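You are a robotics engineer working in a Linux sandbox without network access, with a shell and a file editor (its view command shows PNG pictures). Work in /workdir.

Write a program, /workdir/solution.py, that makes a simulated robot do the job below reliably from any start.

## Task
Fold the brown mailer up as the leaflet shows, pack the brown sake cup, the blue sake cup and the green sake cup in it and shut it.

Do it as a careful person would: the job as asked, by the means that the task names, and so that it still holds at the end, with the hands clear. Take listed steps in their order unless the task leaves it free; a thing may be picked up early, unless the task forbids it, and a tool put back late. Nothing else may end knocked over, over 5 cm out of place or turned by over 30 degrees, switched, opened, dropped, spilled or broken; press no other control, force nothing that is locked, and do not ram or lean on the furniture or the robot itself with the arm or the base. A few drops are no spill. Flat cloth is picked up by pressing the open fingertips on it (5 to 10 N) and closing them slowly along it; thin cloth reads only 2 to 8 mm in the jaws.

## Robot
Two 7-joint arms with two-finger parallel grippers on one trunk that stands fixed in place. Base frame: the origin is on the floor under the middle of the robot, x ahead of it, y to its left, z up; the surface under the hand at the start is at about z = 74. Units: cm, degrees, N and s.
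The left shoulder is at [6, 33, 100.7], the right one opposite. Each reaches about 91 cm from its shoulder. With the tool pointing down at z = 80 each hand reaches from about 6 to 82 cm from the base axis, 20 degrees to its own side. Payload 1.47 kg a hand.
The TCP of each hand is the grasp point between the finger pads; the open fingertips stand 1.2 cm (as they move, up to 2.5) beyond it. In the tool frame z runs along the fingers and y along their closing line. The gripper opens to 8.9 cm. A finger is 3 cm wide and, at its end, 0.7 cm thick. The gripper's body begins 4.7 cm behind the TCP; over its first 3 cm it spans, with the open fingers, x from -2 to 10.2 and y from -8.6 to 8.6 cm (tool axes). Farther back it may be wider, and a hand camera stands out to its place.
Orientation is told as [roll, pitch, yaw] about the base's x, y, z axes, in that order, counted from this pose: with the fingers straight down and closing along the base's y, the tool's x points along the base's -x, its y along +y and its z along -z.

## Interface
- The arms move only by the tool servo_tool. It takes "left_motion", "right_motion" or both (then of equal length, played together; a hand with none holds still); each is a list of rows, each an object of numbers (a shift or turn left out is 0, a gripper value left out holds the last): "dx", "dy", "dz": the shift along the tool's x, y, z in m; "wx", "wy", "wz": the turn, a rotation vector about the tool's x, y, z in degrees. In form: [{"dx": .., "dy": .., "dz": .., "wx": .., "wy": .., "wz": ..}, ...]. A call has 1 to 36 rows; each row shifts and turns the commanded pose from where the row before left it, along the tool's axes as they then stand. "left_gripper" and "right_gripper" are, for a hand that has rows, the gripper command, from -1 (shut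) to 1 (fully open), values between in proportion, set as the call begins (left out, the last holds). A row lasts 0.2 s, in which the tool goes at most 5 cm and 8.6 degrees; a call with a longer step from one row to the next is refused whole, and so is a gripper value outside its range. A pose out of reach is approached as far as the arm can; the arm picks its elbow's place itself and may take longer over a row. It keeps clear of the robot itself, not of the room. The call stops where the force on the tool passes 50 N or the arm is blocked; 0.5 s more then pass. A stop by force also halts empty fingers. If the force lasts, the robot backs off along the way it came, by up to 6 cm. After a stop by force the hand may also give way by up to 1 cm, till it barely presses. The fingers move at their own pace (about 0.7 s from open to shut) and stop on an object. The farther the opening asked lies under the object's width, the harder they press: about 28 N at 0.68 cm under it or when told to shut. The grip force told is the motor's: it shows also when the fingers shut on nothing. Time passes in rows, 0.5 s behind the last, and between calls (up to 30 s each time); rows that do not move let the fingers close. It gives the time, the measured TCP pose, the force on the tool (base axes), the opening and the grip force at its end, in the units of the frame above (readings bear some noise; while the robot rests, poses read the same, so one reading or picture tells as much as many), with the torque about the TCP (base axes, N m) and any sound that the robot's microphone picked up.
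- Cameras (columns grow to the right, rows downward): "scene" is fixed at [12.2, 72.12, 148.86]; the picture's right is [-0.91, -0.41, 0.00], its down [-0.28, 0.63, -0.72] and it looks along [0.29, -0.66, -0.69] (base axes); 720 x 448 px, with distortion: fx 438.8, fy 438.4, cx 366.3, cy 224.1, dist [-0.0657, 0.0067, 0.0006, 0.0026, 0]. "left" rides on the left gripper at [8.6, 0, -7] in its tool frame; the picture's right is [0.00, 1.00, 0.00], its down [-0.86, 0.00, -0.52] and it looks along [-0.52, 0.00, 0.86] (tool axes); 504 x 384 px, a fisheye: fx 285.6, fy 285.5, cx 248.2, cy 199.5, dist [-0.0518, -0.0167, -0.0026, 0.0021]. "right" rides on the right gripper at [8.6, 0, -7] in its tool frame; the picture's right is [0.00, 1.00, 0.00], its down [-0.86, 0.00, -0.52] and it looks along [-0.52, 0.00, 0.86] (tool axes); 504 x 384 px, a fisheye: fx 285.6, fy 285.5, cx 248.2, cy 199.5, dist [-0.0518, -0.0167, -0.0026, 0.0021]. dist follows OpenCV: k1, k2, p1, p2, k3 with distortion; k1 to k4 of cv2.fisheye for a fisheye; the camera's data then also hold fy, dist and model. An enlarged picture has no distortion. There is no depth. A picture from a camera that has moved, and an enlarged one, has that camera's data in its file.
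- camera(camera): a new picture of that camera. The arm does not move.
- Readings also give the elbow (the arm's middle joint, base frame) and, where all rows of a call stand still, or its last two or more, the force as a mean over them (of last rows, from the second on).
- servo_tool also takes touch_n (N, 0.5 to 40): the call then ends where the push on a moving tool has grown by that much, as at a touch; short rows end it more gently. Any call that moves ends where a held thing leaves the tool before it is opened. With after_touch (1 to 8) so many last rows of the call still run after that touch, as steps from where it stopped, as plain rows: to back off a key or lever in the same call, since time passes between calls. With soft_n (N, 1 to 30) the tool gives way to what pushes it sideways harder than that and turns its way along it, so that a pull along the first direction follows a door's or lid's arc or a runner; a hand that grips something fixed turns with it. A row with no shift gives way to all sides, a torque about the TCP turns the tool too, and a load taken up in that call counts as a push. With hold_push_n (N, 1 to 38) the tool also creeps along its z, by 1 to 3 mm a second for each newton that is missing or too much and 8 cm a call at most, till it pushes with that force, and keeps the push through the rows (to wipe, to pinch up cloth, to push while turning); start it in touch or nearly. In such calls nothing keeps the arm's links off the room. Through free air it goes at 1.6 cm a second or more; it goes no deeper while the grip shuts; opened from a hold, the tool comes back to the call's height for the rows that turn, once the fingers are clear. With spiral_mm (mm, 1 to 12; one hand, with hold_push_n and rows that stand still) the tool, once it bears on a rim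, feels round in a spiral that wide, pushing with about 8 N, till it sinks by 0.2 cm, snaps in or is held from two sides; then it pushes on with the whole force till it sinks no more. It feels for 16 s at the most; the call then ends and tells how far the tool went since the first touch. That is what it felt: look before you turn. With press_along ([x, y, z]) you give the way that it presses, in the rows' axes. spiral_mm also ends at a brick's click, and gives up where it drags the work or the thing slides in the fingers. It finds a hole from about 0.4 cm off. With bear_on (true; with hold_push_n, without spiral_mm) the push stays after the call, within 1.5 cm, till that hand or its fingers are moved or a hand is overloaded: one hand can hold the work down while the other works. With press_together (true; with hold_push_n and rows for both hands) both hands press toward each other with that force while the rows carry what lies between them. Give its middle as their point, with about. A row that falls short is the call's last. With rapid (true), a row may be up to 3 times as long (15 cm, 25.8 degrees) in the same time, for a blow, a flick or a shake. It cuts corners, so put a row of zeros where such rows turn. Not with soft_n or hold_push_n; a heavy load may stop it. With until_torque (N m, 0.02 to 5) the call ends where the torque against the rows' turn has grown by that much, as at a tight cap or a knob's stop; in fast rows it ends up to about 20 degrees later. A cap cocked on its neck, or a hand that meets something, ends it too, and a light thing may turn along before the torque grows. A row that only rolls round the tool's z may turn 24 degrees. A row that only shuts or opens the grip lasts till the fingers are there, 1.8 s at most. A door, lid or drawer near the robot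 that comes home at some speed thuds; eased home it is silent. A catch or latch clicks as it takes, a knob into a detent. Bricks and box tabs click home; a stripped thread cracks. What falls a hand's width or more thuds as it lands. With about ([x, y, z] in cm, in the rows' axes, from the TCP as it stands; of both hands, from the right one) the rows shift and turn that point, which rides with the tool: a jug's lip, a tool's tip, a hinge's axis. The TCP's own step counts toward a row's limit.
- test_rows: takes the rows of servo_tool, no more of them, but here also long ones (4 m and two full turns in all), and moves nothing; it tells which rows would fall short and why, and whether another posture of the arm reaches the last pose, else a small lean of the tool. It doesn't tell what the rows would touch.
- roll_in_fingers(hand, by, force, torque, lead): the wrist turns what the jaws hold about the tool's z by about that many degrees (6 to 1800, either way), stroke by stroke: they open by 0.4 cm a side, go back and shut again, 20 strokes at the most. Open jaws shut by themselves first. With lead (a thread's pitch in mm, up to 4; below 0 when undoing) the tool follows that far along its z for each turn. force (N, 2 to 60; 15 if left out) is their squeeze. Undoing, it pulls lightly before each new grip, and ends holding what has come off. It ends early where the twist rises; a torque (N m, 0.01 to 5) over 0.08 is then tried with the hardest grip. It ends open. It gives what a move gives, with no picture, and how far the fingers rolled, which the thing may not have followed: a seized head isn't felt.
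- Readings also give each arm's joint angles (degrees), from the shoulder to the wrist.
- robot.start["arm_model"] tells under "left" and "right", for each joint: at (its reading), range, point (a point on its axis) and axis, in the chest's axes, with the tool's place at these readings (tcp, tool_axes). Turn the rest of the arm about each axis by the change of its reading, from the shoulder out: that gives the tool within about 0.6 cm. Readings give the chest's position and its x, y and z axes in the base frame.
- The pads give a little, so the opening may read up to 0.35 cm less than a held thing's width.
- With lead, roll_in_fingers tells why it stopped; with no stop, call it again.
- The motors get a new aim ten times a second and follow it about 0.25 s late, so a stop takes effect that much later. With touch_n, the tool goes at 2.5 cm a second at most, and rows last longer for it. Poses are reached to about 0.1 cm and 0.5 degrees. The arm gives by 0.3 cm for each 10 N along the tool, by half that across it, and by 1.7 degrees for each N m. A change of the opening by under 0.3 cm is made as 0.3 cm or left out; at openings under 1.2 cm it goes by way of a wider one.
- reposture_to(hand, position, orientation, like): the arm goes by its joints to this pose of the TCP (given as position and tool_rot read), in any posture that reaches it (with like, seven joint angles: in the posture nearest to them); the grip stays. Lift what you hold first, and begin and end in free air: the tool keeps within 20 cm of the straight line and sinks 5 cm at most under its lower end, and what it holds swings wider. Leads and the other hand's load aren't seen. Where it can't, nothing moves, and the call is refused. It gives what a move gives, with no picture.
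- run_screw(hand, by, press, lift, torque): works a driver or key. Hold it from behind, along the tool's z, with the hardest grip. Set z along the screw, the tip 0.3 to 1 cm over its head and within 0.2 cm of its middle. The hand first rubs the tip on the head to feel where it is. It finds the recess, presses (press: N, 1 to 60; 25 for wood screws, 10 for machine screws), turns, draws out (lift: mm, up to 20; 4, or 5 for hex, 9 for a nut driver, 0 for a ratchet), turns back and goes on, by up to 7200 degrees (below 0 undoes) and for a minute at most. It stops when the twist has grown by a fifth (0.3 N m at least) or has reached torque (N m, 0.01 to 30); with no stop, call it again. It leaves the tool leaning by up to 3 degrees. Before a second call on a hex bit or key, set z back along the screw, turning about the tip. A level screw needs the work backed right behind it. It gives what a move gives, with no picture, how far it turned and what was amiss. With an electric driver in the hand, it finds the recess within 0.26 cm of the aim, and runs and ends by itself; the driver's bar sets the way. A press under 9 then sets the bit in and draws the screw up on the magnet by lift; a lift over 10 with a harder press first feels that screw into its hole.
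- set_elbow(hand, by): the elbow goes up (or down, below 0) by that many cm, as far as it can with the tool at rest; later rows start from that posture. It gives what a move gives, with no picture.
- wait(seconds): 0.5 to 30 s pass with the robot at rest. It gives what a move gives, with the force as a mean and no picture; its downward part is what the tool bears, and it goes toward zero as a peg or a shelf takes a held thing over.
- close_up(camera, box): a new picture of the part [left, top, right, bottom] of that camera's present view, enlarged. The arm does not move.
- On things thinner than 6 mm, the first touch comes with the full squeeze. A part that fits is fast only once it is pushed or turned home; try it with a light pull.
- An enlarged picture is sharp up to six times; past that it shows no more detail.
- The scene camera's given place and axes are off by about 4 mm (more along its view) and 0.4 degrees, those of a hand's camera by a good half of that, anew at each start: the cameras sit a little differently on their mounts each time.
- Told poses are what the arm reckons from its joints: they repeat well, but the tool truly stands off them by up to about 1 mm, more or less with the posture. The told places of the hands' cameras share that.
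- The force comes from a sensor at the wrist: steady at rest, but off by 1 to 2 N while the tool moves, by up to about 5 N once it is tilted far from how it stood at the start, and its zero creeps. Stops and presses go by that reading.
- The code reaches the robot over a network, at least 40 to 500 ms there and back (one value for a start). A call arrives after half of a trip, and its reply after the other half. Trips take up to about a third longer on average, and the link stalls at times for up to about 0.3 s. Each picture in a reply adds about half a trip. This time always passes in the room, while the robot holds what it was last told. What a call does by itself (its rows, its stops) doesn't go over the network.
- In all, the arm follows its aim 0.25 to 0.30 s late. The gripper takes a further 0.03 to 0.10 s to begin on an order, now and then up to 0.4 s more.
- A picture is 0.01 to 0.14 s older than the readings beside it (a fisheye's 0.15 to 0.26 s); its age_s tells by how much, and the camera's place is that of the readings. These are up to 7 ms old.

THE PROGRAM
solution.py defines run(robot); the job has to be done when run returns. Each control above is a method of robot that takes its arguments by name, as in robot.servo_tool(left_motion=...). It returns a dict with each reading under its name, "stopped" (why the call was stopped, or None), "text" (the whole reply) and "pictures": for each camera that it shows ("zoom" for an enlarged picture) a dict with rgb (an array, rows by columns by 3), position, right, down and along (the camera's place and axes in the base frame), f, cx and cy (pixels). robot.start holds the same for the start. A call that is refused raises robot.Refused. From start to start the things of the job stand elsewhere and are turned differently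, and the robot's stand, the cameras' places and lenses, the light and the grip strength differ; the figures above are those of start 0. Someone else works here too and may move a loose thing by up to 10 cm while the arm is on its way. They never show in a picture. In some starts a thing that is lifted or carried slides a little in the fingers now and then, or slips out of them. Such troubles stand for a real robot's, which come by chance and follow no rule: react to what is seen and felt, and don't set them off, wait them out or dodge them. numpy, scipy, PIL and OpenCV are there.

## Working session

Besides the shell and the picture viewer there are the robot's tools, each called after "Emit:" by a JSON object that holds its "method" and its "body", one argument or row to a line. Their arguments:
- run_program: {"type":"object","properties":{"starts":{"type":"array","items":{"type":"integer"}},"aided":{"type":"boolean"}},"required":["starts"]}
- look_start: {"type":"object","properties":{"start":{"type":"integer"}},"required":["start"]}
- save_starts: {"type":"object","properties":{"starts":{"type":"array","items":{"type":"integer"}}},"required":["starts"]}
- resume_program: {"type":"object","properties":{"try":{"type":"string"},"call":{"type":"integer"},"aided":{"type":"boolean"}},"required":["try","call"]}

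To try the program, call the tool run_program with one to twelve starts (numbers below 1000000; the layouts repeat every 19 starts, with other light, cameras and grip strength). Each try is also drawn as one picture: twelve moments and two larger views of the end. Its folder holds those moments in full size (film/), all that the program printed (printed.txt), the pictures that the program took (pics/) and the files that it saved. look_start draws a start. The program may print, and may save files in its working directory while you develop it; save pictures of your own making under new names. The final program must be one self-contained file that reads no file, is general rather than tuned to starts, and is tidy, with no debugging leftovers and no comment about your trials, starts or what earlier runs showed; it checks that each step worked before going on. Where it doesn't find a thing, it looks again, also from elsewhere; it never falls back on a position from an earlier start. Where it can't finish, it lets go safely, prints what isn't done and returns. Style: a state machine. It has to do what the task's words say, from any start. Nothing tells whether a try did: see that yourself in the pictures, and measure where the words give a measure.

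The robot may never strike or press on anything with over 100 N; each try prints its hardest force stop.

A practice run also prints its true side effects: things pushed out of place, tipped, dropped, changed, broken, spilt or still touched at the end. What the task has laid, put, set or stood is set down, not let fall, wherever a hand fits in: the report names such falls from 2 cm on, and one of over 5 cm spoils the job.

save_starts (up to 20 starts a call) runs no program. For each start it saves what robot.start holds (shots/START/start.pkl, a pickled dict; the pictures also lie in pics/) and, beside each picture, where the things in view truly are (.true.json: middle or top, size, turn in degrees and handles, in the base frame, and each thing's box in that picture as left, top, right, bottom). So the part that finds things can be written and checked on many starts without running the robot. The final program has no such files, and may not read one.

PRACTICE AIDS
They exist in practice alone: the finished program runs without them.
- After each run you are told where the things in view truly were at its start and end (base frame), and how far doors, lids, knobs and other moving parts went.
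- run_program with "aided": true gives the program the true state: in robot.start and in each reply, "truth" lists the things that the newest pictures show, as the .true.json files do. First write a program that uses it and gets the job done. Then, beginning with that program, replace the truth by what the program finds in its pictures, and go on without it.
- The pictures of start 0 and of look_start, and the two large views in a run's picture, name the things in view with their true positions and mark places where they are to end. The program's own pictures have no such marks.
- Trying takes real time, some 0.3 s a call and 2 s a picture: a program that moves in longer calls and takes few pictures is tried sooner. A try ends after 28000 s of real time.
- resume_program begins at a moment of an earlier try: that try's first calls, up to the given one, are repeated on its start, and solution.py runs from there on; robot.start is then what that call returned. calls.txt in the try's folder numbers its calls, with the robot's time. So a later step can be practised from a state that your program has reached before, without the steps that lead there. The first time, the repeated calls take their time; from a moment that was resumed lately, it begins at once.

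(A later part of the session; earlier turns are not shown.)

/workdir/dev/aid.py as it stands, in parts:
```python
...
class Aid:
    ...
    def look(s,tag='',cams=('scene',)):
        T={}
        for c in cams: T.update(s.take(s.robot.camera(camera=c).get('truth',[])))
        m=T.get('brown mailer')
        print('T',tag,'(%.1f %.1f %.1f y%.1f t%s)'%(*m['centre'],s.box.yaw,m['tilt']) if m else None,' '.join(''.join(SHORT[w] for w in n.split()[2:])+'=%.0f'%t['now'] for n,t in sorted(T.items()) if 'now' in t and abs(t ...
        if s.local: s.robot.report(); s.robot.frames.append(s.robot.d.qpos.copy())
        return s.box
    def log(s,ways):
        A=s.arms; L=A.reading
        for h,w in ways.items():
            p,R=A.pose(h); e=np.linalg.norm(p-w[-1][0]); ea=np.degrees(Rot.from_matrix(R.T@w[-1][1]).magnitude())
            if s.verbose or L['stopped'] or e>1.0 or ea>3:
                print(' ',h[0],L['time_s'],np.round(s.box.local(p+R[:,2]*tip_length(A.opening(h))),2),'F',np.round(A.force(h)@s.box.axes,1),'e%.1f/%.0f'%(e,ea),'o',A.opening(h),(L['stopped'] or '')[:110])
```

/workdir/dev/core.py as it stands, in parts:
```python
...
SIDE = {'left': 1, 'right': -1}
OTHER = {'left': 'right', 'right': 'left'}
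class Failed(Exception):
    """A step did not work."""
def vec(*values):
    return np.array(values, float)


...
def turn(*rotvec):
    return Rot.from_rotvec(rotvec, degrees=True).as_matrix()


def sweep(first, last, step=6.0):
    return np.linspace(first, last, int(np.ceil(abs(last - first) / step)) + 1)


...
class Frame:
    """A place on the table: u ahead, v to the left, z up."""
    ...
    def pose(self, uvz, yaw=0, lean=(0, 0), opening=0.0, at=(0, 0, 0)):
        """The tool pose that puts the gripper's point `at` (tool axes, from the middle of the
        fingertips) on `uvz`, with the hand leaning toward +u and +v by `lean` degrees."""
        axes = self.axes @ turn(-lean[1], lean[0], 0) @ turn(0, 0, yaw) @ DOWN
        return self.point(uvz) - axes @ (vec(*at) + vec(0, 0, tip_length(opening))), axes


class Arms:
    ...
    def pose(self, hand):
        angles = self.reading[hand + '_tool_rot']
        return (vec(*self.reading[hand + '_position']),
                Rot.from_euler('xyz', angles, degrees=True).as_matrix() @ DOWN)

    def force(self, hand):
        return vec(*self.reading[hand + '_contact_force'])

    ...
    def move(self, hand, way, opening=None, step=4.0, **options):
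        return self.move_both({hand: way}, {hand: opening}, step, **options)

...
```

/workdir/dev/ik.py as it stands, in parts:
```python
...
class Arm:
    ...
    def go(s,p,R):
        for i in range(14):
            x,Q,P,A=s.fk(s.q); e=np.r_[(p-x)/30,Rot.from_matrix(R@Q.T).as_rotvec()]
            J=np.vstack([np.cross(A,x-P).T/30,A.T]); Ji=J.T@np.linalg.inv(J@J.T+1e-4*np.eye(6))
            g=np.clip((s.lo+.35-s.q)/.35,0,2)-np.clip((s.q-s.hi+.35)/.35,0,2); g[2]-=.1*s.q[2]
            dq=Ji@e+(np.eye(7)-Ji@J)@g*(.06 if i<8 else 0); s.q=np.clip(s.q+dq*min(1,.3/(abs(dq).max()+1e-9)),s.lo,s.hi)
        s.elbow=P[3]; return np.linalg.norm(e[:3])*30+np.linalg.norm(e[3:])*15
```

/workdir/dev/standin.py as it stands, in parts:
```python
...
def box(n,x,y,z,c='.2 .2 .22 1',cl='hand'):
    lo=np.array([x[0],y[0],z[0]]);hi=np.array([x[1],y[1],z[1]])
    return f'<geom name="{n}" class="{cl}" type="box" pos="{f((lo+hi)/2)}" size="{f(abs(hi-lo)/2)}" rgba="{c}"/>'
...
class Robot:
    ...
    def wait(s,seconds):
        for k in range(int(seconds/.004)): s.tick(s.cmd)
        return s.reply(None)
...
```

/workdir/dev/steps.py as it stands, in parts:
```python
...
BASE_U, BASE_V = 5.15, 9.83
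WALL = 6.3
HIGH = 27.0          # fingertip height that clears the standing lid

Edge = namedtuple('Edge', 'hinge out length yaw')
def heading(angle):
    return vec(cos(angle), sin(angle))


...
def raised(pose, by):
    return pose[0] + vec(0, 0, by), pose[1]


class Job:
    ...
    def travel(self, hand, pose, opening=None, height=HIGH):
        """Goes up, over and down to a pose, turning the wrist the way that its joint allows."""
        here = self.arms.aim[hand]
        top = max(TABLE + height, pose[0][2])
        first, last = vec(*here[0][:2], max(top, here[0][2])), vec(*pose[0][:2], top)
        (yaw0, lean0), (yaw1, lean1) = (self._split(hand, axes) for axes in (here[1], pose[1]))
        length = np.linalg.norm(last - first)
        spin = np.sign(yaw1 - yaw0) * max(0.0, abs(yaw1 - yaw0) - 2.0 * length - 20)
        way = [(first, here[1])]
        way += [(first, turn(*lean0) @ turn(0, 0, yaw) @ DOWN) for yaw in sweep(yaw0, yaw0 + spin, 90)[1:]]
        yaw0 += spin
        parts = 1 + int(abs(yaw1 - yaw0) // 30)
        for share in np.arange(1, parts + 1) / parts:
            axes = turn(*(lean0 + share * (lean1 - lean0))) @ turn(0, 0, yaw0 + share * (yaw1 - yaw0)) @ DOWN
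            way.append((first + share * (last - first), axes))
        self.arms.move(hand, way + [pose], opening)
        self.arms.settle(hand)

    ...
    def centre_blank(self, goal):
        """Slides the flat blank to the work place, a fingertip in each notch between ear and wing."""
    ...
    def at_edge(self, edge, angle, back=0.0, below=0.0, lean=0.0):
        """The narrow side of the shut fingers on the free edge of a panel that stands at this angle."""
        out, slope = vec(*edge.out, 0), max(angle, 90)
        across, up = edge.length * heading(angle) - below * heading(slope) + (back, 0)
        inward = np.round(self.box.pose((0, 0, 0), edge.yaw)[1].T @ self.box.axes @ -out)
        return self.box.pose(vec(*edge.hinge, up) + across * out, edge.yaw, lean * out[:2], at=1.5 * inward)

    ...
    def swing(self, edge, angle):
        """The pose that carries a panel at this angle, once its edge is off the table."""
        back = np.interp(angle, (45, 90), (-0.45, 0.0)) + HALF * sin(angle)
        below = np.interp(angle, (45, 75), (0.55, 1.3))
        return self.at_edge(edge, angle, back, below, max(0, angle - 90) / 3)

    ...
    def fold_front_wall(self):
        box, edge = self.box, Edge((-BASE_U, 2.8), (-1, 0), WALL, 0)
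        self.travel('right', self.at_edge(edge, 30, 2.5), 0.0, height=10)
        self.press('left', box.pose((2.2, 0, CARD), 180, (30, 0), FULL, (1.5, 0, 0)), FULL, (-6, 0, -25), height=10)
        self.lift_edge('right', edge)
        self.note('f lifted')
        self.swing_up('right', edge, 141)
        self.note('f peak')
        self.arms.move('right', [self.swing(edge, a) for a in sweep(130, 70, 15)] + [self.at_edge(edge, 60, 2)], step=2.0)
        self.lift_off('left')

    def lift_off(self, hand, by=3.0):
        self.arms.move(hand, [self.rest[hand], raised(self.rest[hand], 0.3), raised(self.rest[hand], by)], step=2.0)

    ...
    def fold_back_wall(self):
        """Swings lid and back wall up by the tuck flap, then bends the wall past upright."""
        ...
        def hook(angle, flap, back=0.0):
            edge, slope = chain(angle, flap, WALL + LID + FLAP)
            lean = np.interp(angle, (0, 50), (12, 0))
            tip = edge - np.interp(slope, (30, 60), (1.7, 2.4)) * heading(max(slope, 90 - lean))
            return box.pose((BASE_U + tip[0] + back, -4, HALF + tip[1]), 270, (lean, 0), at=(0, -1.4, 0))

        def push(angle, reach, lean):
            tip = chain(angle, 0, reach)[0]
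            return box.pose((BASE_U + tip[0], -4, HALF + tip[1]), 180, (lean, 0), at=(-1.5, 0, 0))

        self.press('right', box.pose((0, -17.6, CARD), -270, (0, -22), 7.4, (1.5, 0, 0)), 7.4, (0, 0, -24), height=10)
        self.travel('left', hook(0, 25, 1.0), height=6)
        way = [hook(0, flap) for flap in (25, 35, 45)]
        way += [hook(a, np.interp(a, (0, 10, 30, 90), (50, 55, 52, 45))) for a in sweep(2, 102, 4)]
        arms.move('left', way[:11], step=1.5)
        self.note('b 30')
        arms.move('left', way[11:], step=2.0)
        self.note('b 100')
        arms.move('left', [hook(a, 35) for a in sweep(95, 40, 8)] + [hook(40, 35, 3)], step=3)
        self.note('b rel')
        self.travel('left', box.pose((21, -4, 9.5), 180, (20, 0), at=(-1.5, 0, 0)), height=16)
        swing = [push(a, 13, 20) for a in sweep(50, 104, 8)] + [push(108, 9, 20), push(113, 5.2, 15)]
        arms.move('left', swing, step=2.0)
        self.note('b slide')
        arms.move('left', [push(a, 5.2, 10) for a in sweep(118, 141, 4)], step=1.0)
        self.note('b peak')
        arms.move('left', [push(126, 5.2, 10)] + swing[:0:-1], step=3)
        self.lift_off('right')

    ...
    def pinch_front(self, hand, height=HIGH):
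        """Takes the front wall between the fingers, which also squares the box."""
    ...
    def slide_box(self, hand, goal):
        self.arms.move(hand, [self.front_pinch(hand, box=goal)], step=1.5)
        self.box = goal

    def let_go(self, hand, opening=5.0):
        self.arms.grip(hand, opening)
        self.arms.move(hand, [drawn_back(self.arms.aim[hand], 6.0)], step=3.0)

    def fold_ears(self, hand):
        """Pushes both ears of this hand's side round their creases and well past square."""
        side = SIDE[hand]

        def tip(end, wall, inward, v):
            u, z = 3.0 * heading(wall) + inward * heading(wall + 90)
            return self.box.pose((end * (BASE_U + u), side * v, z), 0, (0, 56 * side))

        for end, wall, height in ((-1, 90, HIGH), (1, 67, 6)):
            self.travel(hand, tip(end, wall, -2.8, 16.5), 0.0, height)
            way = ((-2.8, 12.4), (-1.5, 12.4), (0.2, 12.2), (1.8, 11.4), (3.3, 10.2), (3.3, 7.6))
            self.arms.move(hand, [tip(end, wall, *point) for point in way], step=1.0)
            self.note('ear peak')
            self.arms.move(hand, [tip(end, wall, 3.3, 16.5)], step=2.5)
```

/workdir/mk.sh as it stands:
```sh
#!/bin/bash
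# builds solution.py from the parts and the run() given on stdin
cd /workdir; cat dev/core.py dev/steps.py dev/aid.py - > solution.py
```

```bash
cd /workdir && python3 - <<'E'
s=open('dev/steps.py').read()
s=s.replace("side * v, z), 0, (0, 56 * side))","side * v, z), 180, (0, 56 * side))")
s=s.replace("((-1, 90, HIGH), (1, 67, 6))","((-1, 90, HIGH), (1, 80, 6))")
s=s.replace("""            self.note('ear peak')
""","""            self.note('ear peak')
            self.dwell(8)
""")
s=s.replace("""        self.note('f peak')
        self.arms.move('right', [self.swing(edge, a) for a in sweep(130, 70, 15)] + [self.at_edge(edge, 60, 2)], step=2.0)
""","""        self.dwell(45)
        self.note('f peak')
        self.arms.move('right', [self.swing(edge, a) for a in sweep(135, 70, 5)] + [self.at_edge(edge, 60, 2)], step=1.5)
""")
s=s.replace("""        self.note('b peak')
        arms.move('left', [push(126, 5.2, 10)] + swing[:0:-1], step=3)
""","""        self.dwell(45)
        self.note('b peak')
        arms.move('left', [push(a, 5.2, 10) for a in sweep(137, 118, 4)] + swing[-1:-3:-1], step=1.0)
        arms.move('left', [push(a, 13, 20) for a in sweep(104, 60, 3)], step=1.0)
""")
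s=s.replace("    def lift_off(self","""    def dwell(self, seconds):
        \"\"\"Holds a fold still, so that the crease takes its set.\"\"\"
        for part in np.full(int(np.ceil(seconds / 30)), seconds / np.ceil(seconds / 30)):
            self.robot.wait(seconds=float(part))

    def lift_off(self""")
s+='''
    def raise_side(self, hand):
        """Lifts a side's strip by its free edge, stands the outer wall up and bends the rest over it."""
        arms, side = self.arms, SIDE[hand]
        edge = Edge((-2.7, side * BASE_V), (0, side), STRIP, 270 * side)
        outward = self.box.axes @ vec(0, side, 0)

        def tip(v, z):
            return self.box.pose((-2.0, side * v, z), 270 * side, at=(-1.5, 0, 0))

        for push in (6, 7.5, 9):
            self.travel(hand, raised(self.at_edge(edge, 0, 1.2), 0.6), 0.0, height=12)
            free = arms.force(hand)
            arms.move(hand, [self.at_edge(edge, 0, back, 0.04) for back in (0.8, -0.3)], step=0.3)
            place, axes = arms.aim[hand]
            way = [(place + vec(0, 0, z), axes) for z in np.r_[0, 0, 0, 0, 0, np.arange(0, 6.1, 0.25)]]
            arms.move(hand, way, hold_push_n=push, press_along=[-1, 0, 0])
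            self.note('side lift')
            if np.linalg.norm(arms.force(hand) - free) > 1.2:
                break
        else:
            raise Failed('the edge slips off the fingertip')
        arms.move(hand, [tip(*p) for p in ((18.5, 7), (15.5, 9), (12, 10.3), (9.5, 10.6))], step=1.0)
        self.note('side up')
        arms.move(hand, [tip(*p) for p in ((7, 9.8), (5.3, 8.2), (4.6, 6.9))], step=0.8)
        self.dwell(20)
        self.note('side over')
        arms.move(hand, [tip(*p) for p in ((5.3, 8.2), (7, 9.8), (9.5, 10.8), (13, 10.8), (17, 9.5))], step=1.0)

    def roll_side(self, hand):
        """One finger rolls the inner wall down and out, against the other that backs the outer wall."""
        arms, side = self.arms, SIDE[hand]

        def tip(v, z, opening):
            """The inner finger's gripping face at v."""
            return self.box.pose((-1.3, side * (v + opening / 2), z), 0, (-6, 0), opening)

        self.travel(hand, tip(17, 9.0, 0), 0.0, height=18)
        arms.move(hand, [tip(*p, 0) for p in ((13, 9.5), (10.5, 10.2), (8, 9.7), (6.3, 8.2), (5.6, 7.1))], step=1.0)
        self.note('roll 0')
        for opening in (1.8, 3.6, 5.4):
            arms.move(hand, [tip(5.5, 7.1, opening)] * 2, opening)
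        arms.move(hand, [tip(5.2, 4.2, 5.4)], step=0.7)
        self.note('roll 1')
        for opening, z in ((4.6, 3.4), (3.8, 2.8), (3.0, 2.5), (2.2, 2.5), (1.5, 2.5)):
            arms.move(hand, [tip(10.05 - opening, z, opening)] * 2, opening)
            self.note('roll %.1f' % opening)
        arms.move(hand, [tip(9.0, 2.5, 0.95)] * 3, 0.8)
        self.note('roll shut')
'''
s=s.replace("WALL = 6.3\n","WALL, STRIP = 6.3, 13.12\n")
open('dev/steps.py','w').write(s)
E
cat > dev/run.py <<'E'
def run(robot):
    j=Job(robot); A=j.arms; aid=Aid(robot,A); j.box=aid.box
    C=('right','scene')
    def note(tag): print('   F',np.round(A.force('left'),1),np.round(A.force('right'),1),'t',A.reading['time_s']); return aid.look(tag,C)
    j.note=note
    j.box=note('start')
    j.travel('right',j.box.pose((-3,-22,20),-90))
    j.pinch_front('left')
    j.raise_side('right'); note('R up')
    j.pinch_front('right',height=18); j.let_go('left'); j.slide_box('right',Frame(43,8,0))
    j.raise_side('left'); note('L up')
    j.roll_side('left'); j.let_go('left',3); note('L rolled')
E
./mk.sh < dev/run.py; sed -i 's/        for k in range(int(seconds\/.004)): s.tick(s.cmd)/        for k in range(50): s.tick(s.cmd)/' dev/standin.py; python3 -c "import sys; sys.path.insert(0,'dev'); import sim; sim.go(ctr=(42,16),yaw=0,preset={'f':83,'b':88,'tuck':31,'Lfe':75,'Rfe':75,'Lbe':75,'Rbe':75},cols=5,views=((-175,20),),sheet=dict(fov=42,W=280,H=220))" | sed -E 's/[lr].pad[pm]\|f=[0-9.]+ //g' | grep -v '^   F'
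```

```text
T start (42.0 16.0 74.1 y0.0 t0) b=88 f=83 Lbe=75 Lfe=75 Rbe=75 Rfe=75 tuck=31
   touch:  | gap 99.0 
  r 21.4 [ -2.67 -22.4    5.96] F [ 0.4 -2.3 -0.1] e1.8/0 o -0.0 
T side lift (42.0 16.3 74.2 y0.0 t0) b=84 f=89 Lbe=75 Lfe=75 Rbe=75 Rfe=76 Rin=13 Rout=14 Rtop=15 tuck=29
   touch: r.padp|table=8.7 r.padm|table=9.5 r.padp|Rin=2.8 r.padm|Rin=2.6 | gap 10.0 
T side up (42.0 16.2 74.2 y0.1 t0) b=84 f=90 Lbe=74 Lfe=74 Rbe=74 Rfe=75 Rin=-2 Rtop=15 tuck=29
   touch: r.padp|Rin=3.2 r.padm|Rin=1.3 | gap 10.0 
T side over (42.0 16.2 74.2 y0.1 t0) b=84 f=90 Lbe=74 Lfe=74 Rbe=74 Rfe=75 Rin=-2 Rtop=15 tuck=29
   touch: | gap 4.2 
T R up (42.0 16.2 74.2 y0.0 t0) b=83 f=90 Lbe=74 Lfe=74 Rbe=74 Rfe=75 Rin=-2 Rtop=15 tuck=29
   touch: | gap 4.3 
  l 47.1 [-1.68 14.44  5.96] F [ 0.4  2.3 -0.1] e1.6/0 o -0.0 
T side lift (43.0 7.9 74.2 y0.0 t0) b=75 f=89 Lbe=74 Lfe=75 Lin=13 Lout=14 Ltop=15 Rbe=74 Rfe=75 Rtop=15 tuck=28
   touch: l.padp|table=8.7 l.padm|table=16.4 l.padp|Lin=3.9 l.padm|Lin=3.1 | gap 6.1 
T side up (43.0 8.0 74.2 y-0.1 t0) b=75 f=90 Lbe=74 Lfe=75 Lin=-2 Ltop=17 Rbe=74 Rfe=75 Rtop=15 tuck=28
   touch: l.padp|Lin=1.5 l.padm|Lin=3.8 | gap 10.0 
T side over (43.0 8.1 74.2 y-0.1 t0) b=75 f=90 Lbe=74 Lfe=75 Lin=-2 Ltop=17 Rbe=74 Rfe=75 Rtop=15 tuck=28
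   touch: | gap 4.0 
T L up (43.0 8.1 74.2 y-0.1 t0) b=75 f=90 Lbe=74 Lfe=75 Lin=-2 Ltop=17 Rbe=74 Rfe=75 Rtop=16 tuck=28
   touch: | gap 4.1 
T roll 0 (43.0 8.1 74.2 y0.0 t0) b=75 f=89 Lbe=74 Lfe=75 Lin=-2 Ltop=17 Rbe=74 Rfe=75 Rtop=16 tuck=27
   touch: | gap 3.8 
T roll 1 (43.0 8.1 74.2 y0.0 t0) b=75 f=89 Lbe=74 Lfe=81 Ltop=17 Rbe=74 Rfe=75 Rtop=16 tuck=27
   touch: l.padp|Lfe=0.4 | gap 3.2 
T roll 4.6 (43.0 8.1 74.2 y0.0 t0) b=75 f=89 Lbe=74 Lfe=88 Ltop=17 Rbe=74 Rfe=75 Rtop=16 tuck=27
   touch: l.padp|Lfe=0.6 | gap 5.2 
T roll 3.8 (43.0 8.0 74.2 y0.0 t0) b=75 f=90 Lbe=74 Lfe=88 Ltop=17 Rbe=74 Rfe=74 Rtop=16 tuck=27
   touch: l.padp|Lfe=0.9 | gap 6.0 
T roll 3.0 (43.0 8.0 74.2 y0.0 t0) b=75 f=90 Lbe=74 Lfe=88 Ltop=17 Rbe=74 Rfe=74 Rtop=16 tuck=27
   touch: l.padp|Lfe=2.2 | gap 6.3 
T roll 2.2 (43.0 8.0 74.2 y0.0 t0) b=75 f=90 Lbe=74 Lfe=88 Ltop=17 Rbe=74 Rfe=74 Rtop=16 tuck=27
   touch: l.padp|Lfe=1.6 | gap 6.7 
T roll 1.5 (43.0 8.0 74.2 y0.0 t0) b=75 f=89 Lbe=74 Lfe=88 Ltop=17 Rbe=74 Rfe=74 Rtop=16 tuck=27
   touch: l.padp|Lfe=1.1 | gap 7.1 
T roll shut (43.0 8.0 74.2 y0.0 t0) b=75 f=89 Lbe=74 Lfe=90 Ltop=17 Rbe=74 Rfe=74 Rtop=16 tuck=27
   touch: l.padp|Lfe=1.1 | gap 7.4 
T L rolled (43.0 8.0 74.2 y0.0 t0) b=75 f=89 Lbe=74 Lfe=75 Ltop=17 Rbe=74 Rfe=74 Rtop=16 tuck=27
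   touch: l.padp|Lfe=0.3 | gap 6.1 
```

```bash
cd /workdir && python3 - <<'E'
s=open('dev/steps.py').read()
s=s.replace("np.arange(0, 6.1, 0.25)","np.arange(0, 3.3, 0.2)")
s=s.replace("""        arms.move(hand, [tip(*p) for p in ((18.5, 7), (15.5, 9), (12, 10.3), (9.5, 10.6))], step=1.0)
        self.note('side up')
        arms.move(hand, [tip(*p) for p in ((7, 9.8), (5.3, 8.2), (4.6, 6.9))], step=0.8)
""","""        arms.move(hand, [tip(*p) for p in ((21.1, 4.4), (19.8, 5.4), (18.0, 6.1))], step=0.6)
        self.note('side 77')
        arms.move(hand, [tip(*p) for p in ((17.6, 4.6), (15.5, 5.8), (13, 7.6), (10.5, 9.2), (8.5, 9.5))], step=1.0)
        self.note('side up')
        arms.move(hand, [tip(*p) for p in ((6.3, 8.6), (4.6, 6.9))], step=0.8)
""")
s=s.replace("        outward = self.box.axes @ vec(0, side, 0)\n\n        def tip(v, z)","\n        def tip(v, z)")
open('dev/steps.py','w').write(s)
E
cat > sim.sh <<'E'
#!/bin/bash
cd /workdir; ./mk.sh < ${2:-dev/run.py}
python3 -c "import sys; sys.path.insert(0,'dev'); import sim; sim.go($1)" 2>&1 | sed -E 's/[lr].pad[pm]\|f=2[0-9.]+ //g; s/touch: //' | grep -v '^   F'
E
chmod +x sim.sh; ./sim.sh "ctr=(42,16),yaw=0,preset={'f':83,'b':88,'tuck':31,'Lfe':75,'Rfe':75,'Lbe':75,'Rbe':75},cols=5,views=((-175,20),),sheet=dict(fov=42,W=280,H=220)" | sed -E 's/R[bf]e=7[0-9] //g; s/tuck=2.//'
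```

```text
T start (42.0 16.0 74.1 y0.0 t0) b=88 f=83 Lbe=75 Lfe=75 tuck=31
    | gap 99.0 
T side lift (42.0 16.4 74.1 y0.1 t0) b=84 f=90 Lbe=75 Lfe=75 Rin=8 Rout=6 Rtop=8 tuck=30
   r.padp|table=8.7 r.padm|table=9.5 r.padp|Rin=2.9 r.padm|Rin=2.6 | gap 10.0 
T side 77 (42.1 16.4 74.1 y0.4 t0) b=84 f=90 Lbe=75 Lfe=75 Rin=21 Rout=7 Rtop=47 
   r.padp|Rin=5.3 r.padm|Rin=2.1 | gap 10.0 
T side up (42.0 16.2 74.2 y0.1 t0) b=83 f=90 Lbe=74 Lfe=74 Rtop=40 
   r.padp|Rin=3.1 r.padm|Rin=0.6 | gap 8.7 
T side over (42.0 16.2 74.2 y0.1 t0) b=83 f=90 Lbe=74 Lfe=74 Rtop=40 
   | gap 4.1 
T R up (42.0 16.2 74.2 y0.0 t0) b=83 f=90 Lbe=74 Lfe=74 Rtop=40 
   | gap 4.2 
T side lift (43.0 7.8 74.2 y0.0 t0) b=75 f=90 Lbe=74 Lfe=74 Lin=8 Lout=6 Ltop=8 Rtop=40 
   l.padp|table=8.7 l.padm|table=16.4 l.padp|Lin=2.7 l.padm|Lin=2.7 | gap 6.3 
T side 77 (43.1 7.8 74.2 y-0.3 t0) b=75 f=90 Lbe=74 Lfe=74 Lin=22 Lout=7 Ltop=48 Rtop=40 
   l.padp|Lin=2.3 l.padm|Lin=5.1 | gap 10.0 
T side up (43.0 8.0 74.2 y-0.1 t0) b=75 f=89 Lbe=74 Lfe=75 Ltop=41 Rtop=39 
   l.padp|Lin=0.7 l.padm|Lin=3.3 | gap 8.7 
T side over (43.0 8.1 74.2 y-0.1 t0) b=75 f=89 Lbe=74 Lfe=75 Ltop=41 Rtop=39 
   | gap 4.1 
T L up (43.0 8.1 74.2 y0.0 t1) b=75 f=89 Lbe=74 Lfe=75 Ltop=41 Rtop=39 
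   | gap 4.2 
T roll 0 (43.0 8.1 74.2 y0.0 t1) b=75 f=89 Lbe=74 Lfe=75 Ltop=41 Rtop=39 
   | gap 4.1 
T roll 1 (43.0 8.1 74.2 y0.0 t1) b=75 f=89 Lbe=74 Lfe=79 Ltop=40 Rtop=39 
   l.padp|Lfe=0.6 | gap 3.6 
T roll 4.6 (43.0 8.1 74.2 y0.0 t1) b=75 f=89 Lbe=74 Lfe=85 Ltop=40 Rtop=39 
   l.padp|Lfe=0.6 | gap 5.4 
T roll 3.8 (43.0 8.1 74.2 y0.0 t1) b=75 f=89 Lbe=74 Lfe=86 Ltop=40 Rtop=39 
   l.padp|Lfe=0.4 | gap 6.3 
T roll 3.0 (43.0 8.1 74.2 y0.0 t1) b=75 f=89 Lbe=74 Lfe=86 Ltop=40 Rtop=39 
   l.padp|Lfe=0.2 | gap 6.7 
T roll 2.2 (43.0 8.1 74.2 y0.0 t1) b=75 f=89 Lbe=74 Lfe=86 Ltop=40 Rtop=39 
   l.padp|Lfe=0.5 | gap 7.1 
T roll 1.5 (43.0 8.1 74.2 y0.0 t1) b=75 f=89 Lbe=74 Lfe=86 Ltop=40 Rtop=39 
   l.padp|Lfe=0.4 | gap 7.4 
T roll shut (43.0 8.1 74.2 y0.0 t1) b=75 f=89 Lbe=74 Lfe=88 Ltop=40 Rtop=39 
   l.padp|Lfe=0.4 | gap 7.7 
T L rolled (43.0 8.1 74.2 y0.0 t1) b=75 f=89 Lbe=73 Lfe=75 Ltop=40 Rtop=39 
   l.padp|Lfe=0.1 | gap 6.4 
```

```bash
cd /workdir && python3 - <<'E'
s=open('dev/steps.py').read()
i=s.index("    def raise_side(self"); k=s.index("    def roll_side(self")
s=s[:i]+'''    def raise_side(self, hand):
        """The holding hand tips the blank, so that a fingertip gets under the side's strip and swings it up."""
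        arms, side, holder = self.arms, SIDE[hand], OTHER[hand]

        def tip(angle, radius):
            v, z = radius * heading(angle)
            return self.box.pose((-2.7, side * (BASE_V + v), z), 180, (0, 56 * side))

        self.travel(hand, tip(11, 15.5), 0.0, height=12)
        place, axes = held = arms.aim[holder]
        arms.move(holder, [(place + vec(0, 0, 3), turn(*self.box.axes[:, 0] * 6 * side) @ axes)], step=1.0)
        self.note('tipped')
        arms.move(hand, [tip(16, 10.9)], step=2.0)
        arms.move(holder, [held], step=1.0)
        self.note('rests')
        arms.move(hand, [tip(a, np.interp(a, (16, 100), (10.9, 10.2))) for a in sweep(16, 102)], step=1.2)
        self.dwell(15)
        self.note('side up')
        arms.move(hand, [tip(a, 10.3) for a in sweep(96, 40)] + [tip(40, 15)], step=1.5)

'''+s[k:]
s=s.replace("""        self.travel(hand, tip(17, 9.0, 0), 0.0, height=18)
        arms.move(hand, [tip(*p, 0) for p in ((13, 9.5),""","""        self.travel(hand, tip(21.5, 6.5, 0), 0.0, height=18)
        arms.move(hand, [tip(*p, 0) for p in ((19, 6.8), (16, 8.7), (13, 9.8),""")
open('dev/steps.py','w').write(s)
s=open('dev/run.py').read()
s=s.replace("Frame(43,8,0)","Frame(43,7,0)")
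open('dev/run.py','w').write(s)
E
./sim.sh "ctr=(42,20),yaw=0,preset={'f':83,'b':88,'tuck':31,'Lfe':75,'Rfe':75,'Lbe':75,'Rbe':75},cols=5,views=((-175,20),),sheet=dict(fov=42,W=280,H=220)" | sed -E 's/R[bf]e=7[0-9] //g; s/tuck=2.//'
```

```text
T start (42.0 20.0 74.1 y0.0 t0) b=88 f=83 Lbe=75 Lfe=75 tuck=31
    | gap 99.0 
T tipped (41.9 19.5 76.6 y-1.3 t14) b=84 f=77 Lbe=75 Lfe=75 Lout=3 tuck=30
   | gap 8.2 
T rests (42.0 19.9 74.2 y0.0 t1) b=82 f=89 Lbe=75 Lfe=75 Rin=9 Rout=15 Rtop=10 tuck=30
   r.ribm|Rin=0.9 r.linkm|Rin=1.7 | gap 10.0 
T side up (42.0 20.1 74.2 y0.0 t1) b=78 f=90 Lbe=75 Lfe=75 Rbe=91 Rfe=90 Rin=12 Rout=90 Rtop=20 
   r.ribm|Rin=2.0 r.padm|Rin=2.3 | gap 10.0 
T R up (42.0 20.1 74.2 y0.0 t0) b=78 f=90 Lbe=74 Lfe=74 Rfe=86 Rin=2 Rout=43 Rtop=3 
   r.padm|Rin=1.6 r.ribm|Rin=0.3 | gap 10.0 
T tipped (42.8 7.7 76.5 y1.5 t16) b=70 f=75 Lbe=74 Lfe=74 Rout=38 Rtop=2 
   | gap 6.3 
T rests (43.0 7.2 74.3 y0.1 t1) b=71 f=88 Lbe=74 Lfe=74 Lin=8 Lout=16 Ltop=10 Rfe=83 Rout=35 Rtop=2 
   l.ribp|Lin=0.8 l.linkp|Lin=8.7 | gap 10.0 
T side up (43.0 7.0 74.3 y0.0 t1) b=71 f=90 Lbe=92 Lfe=90 Lin=12 Lout=91 Ltop=22 Rfe=84 Rout=35 Rtop=2 
   l.ribp|Lin=2.1 l.padp|Lin=3.0 l.padm|Lin=1.8 | gap 10.0 
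T L up (43.0 7.1 74.2 y0.0 t1) b=71 f=89 Lbe=75 Lfe=85 Lin=2 Lout=43 Ltop=3 Rfe=84 Rout=35 Rtop=2 
   l.padm|Lin=2.6 l.padp|Lin=1.6 l.ribp|Lin=0.3 | gap 10.0 
T roll 0 (43.0 6.9 74.2 y-0.1 t0) b=71 f=90 Lbe=99 Lfe=90 Lin=27 Lout=90 Ltop=61 Rfe=85 Rout=35 Rtop=2 
   l.ribm|Lin=2.3 l.linkm|Lin=6.8 l.padm|Lin=3.2 | gap 4.3 {'lJ7': 0, 'lIK': np.float64(8.2)}
T roll 1 (43.0 7.0 74.2 y-0.1 t0) b=70 f=90 Lbe=88 Lfe=89 Lin=62 Lout=87 Ltop=64 Rfe=85 Rout=35 
   l.padm|Lin=3.7 l.padp|Lin=0.7 | gap 3.6 
T roll 4.6 (43.0 7.0 74.2 y0.0 t0) b=70 f=90 Lbe=92 Lfe=89 Lin=74 Lout=89 Ltop=61 Rfe=85 Rout=35 
   l.padp|Lout=5.0 l.padm|Lin=2.5 | gap 5.3 
T roll 3.8 (43.0 6.9 74.2 y-0.1 t0) b=69 f=90 Lbe=90 Lfe=89 Lin=88 Lout=88 Ltop=58 Rfe=85 Rout=35 
   l.padp|Lout=10.0 l.padm|Lin=2.8 | gap 6.3 
T roll 3.0 (43.0 6.9 74.2 y-0.1 t0) b=69 f=90 Lbe=89 Lfe=89 Lin=99 Lout=88 Ltop=57 Rfe=85 Rout=35 
   l.padp|Lout=5.3 l.padm|Lin=3.2 | gap 6.9 
T roll 2.2 (43.0 7.0 74.2 y-0.1 t0) b=68 f=90 Lbe=89 Lfe=89 Lin=109 Lout=89 Ltop=55 Rfe=85 Rout=35 
   l.padp|Lout=6.6 l.padm|Lin=4.6 | gap 7.3 
T roll 1.5 (43.0 7.0 74.2 y0.0 t0) b=68 f=90 Lbe=89 Lfe=89 Lin=116 Lout=89 Ltop=54 Rfe=85 Rout=35 
   l.padp|Lout=8.9 l.padm|Lin=6.0 | gap 7.6 
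   click L [ 90.  55. 121.]
T roll shut (43.0 7.0 74.2 y0.0 t0) b=67 f=90 Lbe=90 Lfe=89 Lin=118 Lout=90 Ltop=61 Rfe=85 Rout=35 
   l.padp|Lout=14.9 l.padm|Lin=9.2 | gap 7.8 
T L rolled (43.0 7.1 74.2 y0.1 t0) b=66 f=89 Lbe=88 Lfe=89 Lin=90 Lout=88 Ltop=65 Rfe=84 Rout=35 
   l.padm|Lin=3.3 | gap 6.4 
```

```bash
cd /workdir && python3 - <<'E'
s=open('dev/steps.py').read()
s=s.replace("tip(16, 10.9)","tip(15, 11.3)").replace("(16, 100), (10.9, 10.2))) for a in sweep(16, 102)","(15, 100), (11.3, 10.2))) for a in sweep(15, 102)")
s=s.replace("side * (v + opening / 2), z), 0, (-6, 0), opening)","side * (v + opening / 2), z), side * np.interp(v, (11, 17), (0, 15)), (-6, 0), opening)")
s=s.replace("tip(21.5, 6.5, 0)","tip(22.5, 6.5, 0)").replace("((19, 6.8), (16, 8.7), (13, 9.8), (10.5, 10.2),","((19.5, 7.0), (16.5, 9.2), (13.3, 10.3), (10.5, 10.5),")
s=s.replace("""        spin = np.sign(yaw1 - yaw0) * max(0.0, abs(yaw1 - yaw0) - 2.0 * length - 20)
""","""        spin = np.sign(yaw1 - yaw0) * max(0.0, abs(yaw1 - yaw0) - 2.0 * length - 20 - max(0, 45 - abs(yaw1)))
""")
s=s.replace("            self.note('roll %.1f' % opening)\n","            if opening in (3.8, 1.5): self.note('roll %.1f' % opening)\n")
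open('dev/steps.py','w').write(s)
s=open('dev/aid.py').read()
s=s.replace("""        print('T',tag,""","""        old=getattr(s,'shown',{}); s.shown=old; T={n:t for n,t in T.items() if 'now' in t and abs(t['now']-old.get(n,0))>1.5}; old.update({n:t['now'] for n,t in T.items()})
        print('T',tag,""").replace(" if 'now' in t and abs(t['now'])>1.5))","))")
s=s.replace("print('T',tag,'(%.1f %.1f %.1f y%.1f t%s)'%(*m['centre'],s.box.yaw,m['tilt']) if m else None,","print('T',tag,'%.0fs'%s.arms.reading['time_s'],'(%.1f %.1f %.1f y%.0f t%s)'%(*m['centre'],s.box.yaw,m['tilt']) if m else None,'F(%.0f %.0f %.0f|%.0f %.0f %.0f)'%(*s.arms.force('left'),*s.arms.force('right')),")
s=s.replace("or e>1.0 or ea>3:","or e>1.8 or ea>3:").replace("if s.verbose or L['stopped']","if 'click' in L['text'] or 'thud' in L['text']: print('  SOUND',[l for l in L['text'].split('\\n') if 'click' in l or 'thud' in l])\n            if s.verbose or L['stopped']")
open('dev/aid.py','w').write(s)
E
cat > dev/run.py <<'E'
def run(robot):
    j=Job(robot); A=j.arms; aid=Aid(robot,A); j.box=aid.box
    def note(tag): return aid.look(tag,('left','right','scene'))
    j.centre_blank(Frame(35,16,0)); j.box=note('centred')
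    for step in (j.fold_front_wall,j.lift_flap,j.fold_back_wall):
        step(); j.box=note(step.__name__)
    j.note=note
    j.travel('left',j.box.pose((-1,22,22),180),height=22)
    j.pinch_front('right'); note('pinched')
    j.slide_box('right',Frame(42,20,0)); note('slid')
    j.fold_ears('left'); note('L ears')
    j.pinch_front('left',height=16); j.let_go('right'); note('swap')
    j.fold_ears('right'); note('R ears')
    j.raise_side('right'); note('R up')
    j.pinch_front('right',height=18); j.let_go('left'); j.slide_box('right',Frame(43,7,0))
    j.raise_side('left'); note('L up')
    j.roll_side('left'); j.let_go('left',3); note('L rolled')
E
./sim.sh "ctr=(34.2,15.7),yaw=15,cols=6,views=((-175,20),),sheet=dict(fov=42,W=230,H=190)" | cut -c1-200
```

```text
T centred 16s (35.3 15.8 74.1 y1 t0) F(-0 -0 -0|0 0 -0) 
   l.padp|table=0.8 l.padm|table=1.8 r.padp|table=20.7 r.padm|table=7.5 l.padp|Llidw=1.9 r.padm|Rlidw=1.5 r.padp|Rbe=0.8 | gap 10.0 
T fold_front_wall 57s (35.4 15.8 74.1 y1 t0) F(0 0 -0|0 0 -0) f=74
   l.padp|base=12.1 l.padm|base=12.1 r.padp|table=8.9 r.padm|table=9.7 r.padp|f=6.1 r.padm|f=7.7 | gap 2.0 
T lift_flap 94s (35.3 15.8 74.1 y1 t0) F(-0 -0 -0|0 -0 -0) f=71 tuck=27
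   r.padp|lid=11.3 r.padm|lid=16.4 l.padp|table=8.8 l.padm|table=9.6 l.padp|tuck=6.1 l.padm|tuck=7.7 | gap 1.6 
T fold_back_wall 126s (33.6 15.7 74.1 y6 t0) F(0 -0 0|0 -0 -0) b=62 f=69 lid=18 tuck=-38
   r.padp|Rin=13.7 r.padm|Rin=13.8 l.ribm|tuck=3.9 l.padm|tuck=2.5 l.body|tuck=28.6 l.padp|tuck=9.5 l.padp|lid=8.0 l.padp|b=61.6 r.dark|Rlidw=1.5 | gap 3.3 
T pinched 134s (33.7 15.6 74.1 y6 t0) F(0 -0 0|1 0 2) b=57 f=90 tuck=-36
   l.padp|tuck=0.6 | gap 10.0 NEAR l 20 
T slid 136s (42.0 19.8 74.2 y0 t0) F(0 -0 0|-1 -0 1) b=53
   r.padp|f=31.9 | gap 10.0 
T ear peak 142s (42.0 19.7 74.2 y0 t0) F(1 2 -0|-0 -2 1) b=55 Lfe=138
   l.padp|Lfe=4.5 | gap 10.0 NEAR l 20 
T ear peak 149s (42.0 19.6 74.2 y-0 t0) F(-0 1 0|-0 -2 0) b=63 Lbe=124 Lfe=74
   r.padp|f=31.1 l.padp|Lfe=1.6 l.padp|Lbe=19.8 | gap 10.0 
T L ears 150s (42.0 19.7 74.2 y-0 t0) F(-0 -0 0|0 -0 0) b=59 Lbe=66
   l.padp|Lbe=1.0 | gap 10.0 
T swap 157s (42.0 19.7 74.2 y0 t0) F(-0 0 0|-0 0 -0) lid=17
   | gap 6.3 
T ear peak 165s (42.0 19.8 74.2 y-0 t0) F(-1 2 1|1 -1 -0) Rfe=144
   r.padm|Rfe=4.0 | gap 9.3 
T ear peak 171s (42.0 20.0 74.2 y0 t1) F(-0 2 0|-0 -1 0) b=62 Rbe=129 Rfe=78
   l.padm|f=32.0 r.padm|Rfe=2.1 r.padm|Rbe=22.9 | gap 10.0 
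T R ears 172s (42.0 19.9 74.2 y0 t1) F(0 0 0|-0 0 0) b=58 Rbe=69
   r.padm|Rbe=1.4 | gap 10.0 
T tipped 175s (41.9 19.2 76.6 y-1 t15) F(0 0 -0|0 0 0) f=76 Lout=4
   | gap 10.0 
T rests 177s (42.0 19.8 74.2 y0 t1) F(0 -0 1|-0 -0 -1) f=89 Lout=-0 Rin=7 Rout=17 Rtop=8
   r.ribm|Rin=0.9 r.linkm|Rin=7.6 | gap 10.0 
T side up 180s (42.0 20.0 74.2 y-0 t1) F(0 2 0|-0 -3 0) Rbe=90 Rfe=90 Rin=12 Rout=91 Rtop=22
   r.ribm|Rin=1.5 r.padm|Rin=2.5 | gap 10.0 
T R up 184s (42.0 19.9 74.2 y0 t1) F(-0 0 0|-0 -0 -0) Rbe=69 Rfe=85 Rin=2 Rout=43 Rtop=3
   r.padp|Rin=0.1 r.padm|Rin=1.6 r.ribm|Rin=0.3 | gap 10.0 
T tipped 196s (42.8 7.5 76.5 y2 t17) F(-0 -0 -0|0 -0 -0) b=53 f=74 Rfe=78 Rout=37
   | gap 6.3 
T rests 198s (43.0 7.0 74.3 y0 t1) F(-0 0 -1|-0 1 2) b=55 f=88 Lin=8 Lout=15 Ltop=8 Rfe=83
   l.ribp|Lin=1.0 l.linkp|Lin=2.1 | gap 10.0 
T side up 202s (43.0 6.9 74.2 y0 t1) F(-0 1 2|0 -0 -0) Lbe=88 Lfe=89 Lin=10 Lout=87 Ltop=30
   l.ribp|Lin=1.9 l.padp|Lin=2.2 l.padm|Lin=2.2 | gap 10.0 
T L up 205s (43.0 6.9 74.2 y0 t1) F(-0 0 -0|0 -0 0) Lbe=66 Lfe=84 Lin=2 Lout=41 Ltop=11
   l.padm|Lin=1.7 l.padp|Lin=1.1 l.ribp|Lin=0.2 | gap 10.0 
T roll 0 214s (43.0 6.7 74.2 y0 t1) F(0 1 2|-0 -1 -1) Lbe=94 Lfe=90 Lin=23 Lout=90 Ltop=66
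   l.ribm|Lin=1.6 l.padm|Lin=3.1 | gap 4.3 
T roll 1 218s (43.0 6.8 74.2 y-0 t1) F(0 -0 2|-0 -0 -1) Lbe=87 Lin=55 Lout=85 Ltop=73
   l.padm|Lin=2.9 l.padp|Lin=1.6 | gap 3.6 
T roll 3.8 219s (43.0 6.8 74.2 y0 t1) F(0 -0 2|-0 -0 -1) b=57 Lbe=89 Lin=78 Lout=88 Ltop=69
   l.padm|Lin=3.0 l.padp|Lout=3.5 | gap 5.3 
T roll 1.5 222s (43.0 6.9 74.2 y0 t1) F(0 -1 1|-0 1 -0) Lin=107 Ltop=66
   l.padp|Lout=7.0 l.padm|Lin=3.0 | gap 6.7 
   click L [ 90.  66. 111.]
T roll shut 222s (43.0 6.9 74.2 y0 t1) F(0 -1 1|-0 0 -0) Lin=113 Lout=90 Ltop=67
   l.padp|Lout=8.3 l.padm|Lin=4.9 | gap 7.7 
T L rolled 224s (43.0 6.9 74.2 y0 t1) F(0 -0 -0|-0 0 0) Lin=92 Ltop=70 Rtop=1
   l.padm|Lin=0.9 | gap 6.4 
```

```bash
cd /workdir && python3 - <<'E'
s=open('dev/steps.py').read()
s=s.replace("""        self.note('b 100')
""","""        self.dwell(15)
        self.note('b 100')
""")
s=s.replace("""sweep(95, 40, 8)] + [hook(40, 35, 3)], step=3)""","""sweep(95, 35, 4)] + [hook(35, 35, 3)], step=2.0)""")
s=s.replace("""        self.travel('left', box.pose((21, -4, 9.5), 180, (20, 0), at=(-1.5, 0, 0)), height=16)
        swing = [push(a, 13, 20) for a in sweep(50, 104, 8)] +""","""        self.travel('left', box.pose((22.5, -4, 8.0), 180, (36, 0), at=(-1.5, 0, 0)), height=12)
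        swing = [push(a, 13, np.interp(a, (40, 65), (36, 20))) for a in sweep(40, 104, 8)] +""")
open('dev/steps.py','w').write(s)
E
cat > /tmp/r.py <<'E'
def run(robot):
    j=Job(robot); A=j.arms; aid=Aid(robot,A); j.box=aid.box
    def note(tag): return aid.look(tag,('left','right','scene'))
    j.note=note
    j.travel('left',j.box.pose((29,0,4),0))
    j.fold_back_wall(); note('done')
    j.travel('left',j.box.pose((-1,22,22),180),height=25); note('x')
E
./sim.sh "ctr=(35,16),yaw=0,preset={'f':75,'tuck':27},cols=6,views=((-90,5),),sheet=dict(fov=55,W=230,H=190)" /tmp/r.py | cut -c1-200
```

```text
T b 30 17s (35.0 16.0 74.1 y0 t0) F(0 -0 -0|-0 1 21) f=74 tuck=26
   r.padp|Rin=14.2 r.padm|Rin=14.2 | gap 10.0 
T b 100 21s (35.0 16.0 74.1 y0 t0) F(0 -0 0|0 1 21) 
   r.padp|Rin=13.2 r.padm|Rin=13.2 | gap 10.0 
T b rel 25s (35.0 16.0 74.1 y0 t0) F(-0 0 0|0 1 21) 
   r.padp|Rin=11.9 r.padm|Rin=11.9 | gap 10.0 
T b slide 32s (35.0 16.0 74.1 y0 t0) F(-0 0 0|0 1 21) 
   r.padp|Rin=12.7 r.padm|Rin=12.8 | gap 3.4 FAR l 66 {'lIK': np.float64(40.8), 'lJ4': 0, 'lJ2': 0}
T b peak 34s (35.0 16.0 74.1 y0 t0) F(0 0 -0|0 1 21) 
   r.padp|Rin=12.9 r.padm|Rin=12.7 | gap 1.8 {'lIK': np.float64(36.0), 'lJ2': 0}
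T done 42s (35.0 16.0 74.1 y0 t0) F(-0 0 0|-0 -0 -0) f=72
   r.padp|Rin=12.7 r.padm|Rin=12.8 | gap 1.9 {'lIK': np.float64(41.2), 'lJ2': 0, 'lJ4': 0}
T x 45s (35.0 16.0 74.1 y0 t0) F(0 -0 0|-0 -0 -0) tuck=24
    | gap 10.0 {'lIK': np.float64(67.2), 'lJ4': 0, 'lJ2': 0}
```

View /workdir/tmp/s.png

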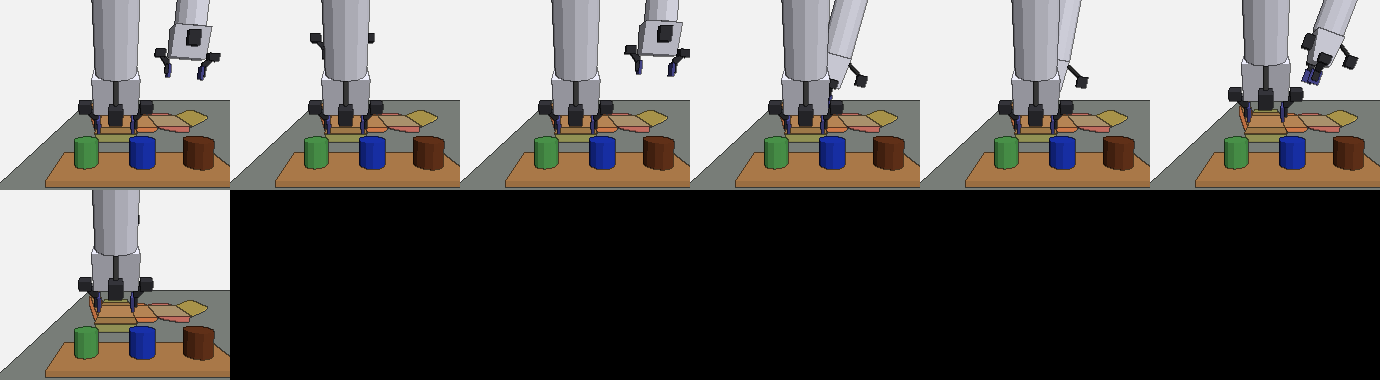

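```bash
cd /workdir && python3 - <<'E'
s=open('dev/steps.py').read()
s=s.replace("self.travel('left', hook(0, 25, 1.0), height=6)","self.travel('left', hook(0, 25, 1.0), 0.0, height=6)")
s=s.replace("box.pose((22.5, -4, 8.0), 180, (36, 0), at=(-1.5, 0, 0))","box.pose((23, -4, 9.0), 180, (15, 0), at=(-1.5, 0, 0))")
s=s.replace("np.interp(a, (40, 65), (36, 20))) for a in sweep(40, 104, 8)]","np.interp(a, (45, 70), (34, 20))) for a in sweep(38, 104, 8)]")
open('dev/steps.py','w').write(s)
E
./sim.sh "ctr=(35,16),yaw=0,preset={'f':75,'tuck':27},views=None" /tmp/r.py | cut -c1-200
```

```text
T b 30 17s (34.6 16.1 74.2 y1 t0) F(2 0 -0|-0 1 21) b=26 f=74 lid=13 tuck=44
   r.padp|Rin=14.2 r.padm|Rin=14.2 l.ribm|tuck=3.9 | gap 10.0 
T b 100 21s (34.5 16.1 74.1 y2 t0) F(1 -0 2|-0 1 21) b=97 tuck=37
   l.ribm|tuck=2.4 r.padp|Rin=12.3 r.padm|Rin=13.2 l.padm|tuck=2.5 | gap 10.0 
T b rel 25s (34.4 16.1 74.1 y2 t0) F(-0 0 0|-0 1 21) b=44 lid=1 tuck=27
   l.padm|tuck=1.5 r.padp|Rin=12.6 r.padm|Rin=13.0 l.ribm|tuck=0.8 | gap 10.0 
T b slide 31s (34.3 16.1 74.1 y2 t0) F(2 0 2|-0 1 21) b=106 tuck=25
   r.padp|Rin=12.5 r.padm|Rin=12.6 l.padp|lid=5.3 l.padp|b=4.8 | gap 6.0 
T b peak 33s (34.3 16.1 74.1 y2 t0) F(3 -0 6|-0 1 21) b=134 Lbe=-3 Rbe=-3
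   l.padp|b=6.2 r.padp|Rin=12.3 r.padm|Rin=12.3 | gap 5.4 
T done 41s (34.0 16.1 74.1 y3 t0) F(0 0 0|-0 -0 -0) b=68 Lbe=-1 Rbe=-1
   l.padp|b=5.5 r.padp|Rin=12.6 r.padm|Rin=13.3 l.padp|lid=2.9 | gap 5.4 
T x 44s (34.0 16.1 74.1 y3 t0) F(0 -0 0|-0 -0 -0) f=72
    | gap 10.0 
```

```bash
cd /workdir && sed -i "s/j.travel('left',j.box.pose((-1,22,22),180),height=22)/j.travel('left',j.box.pose((3,22,22),180),height=25)/" dev/run.py && ./mk.sh < dev/run.py
```

```text
(no output)
```

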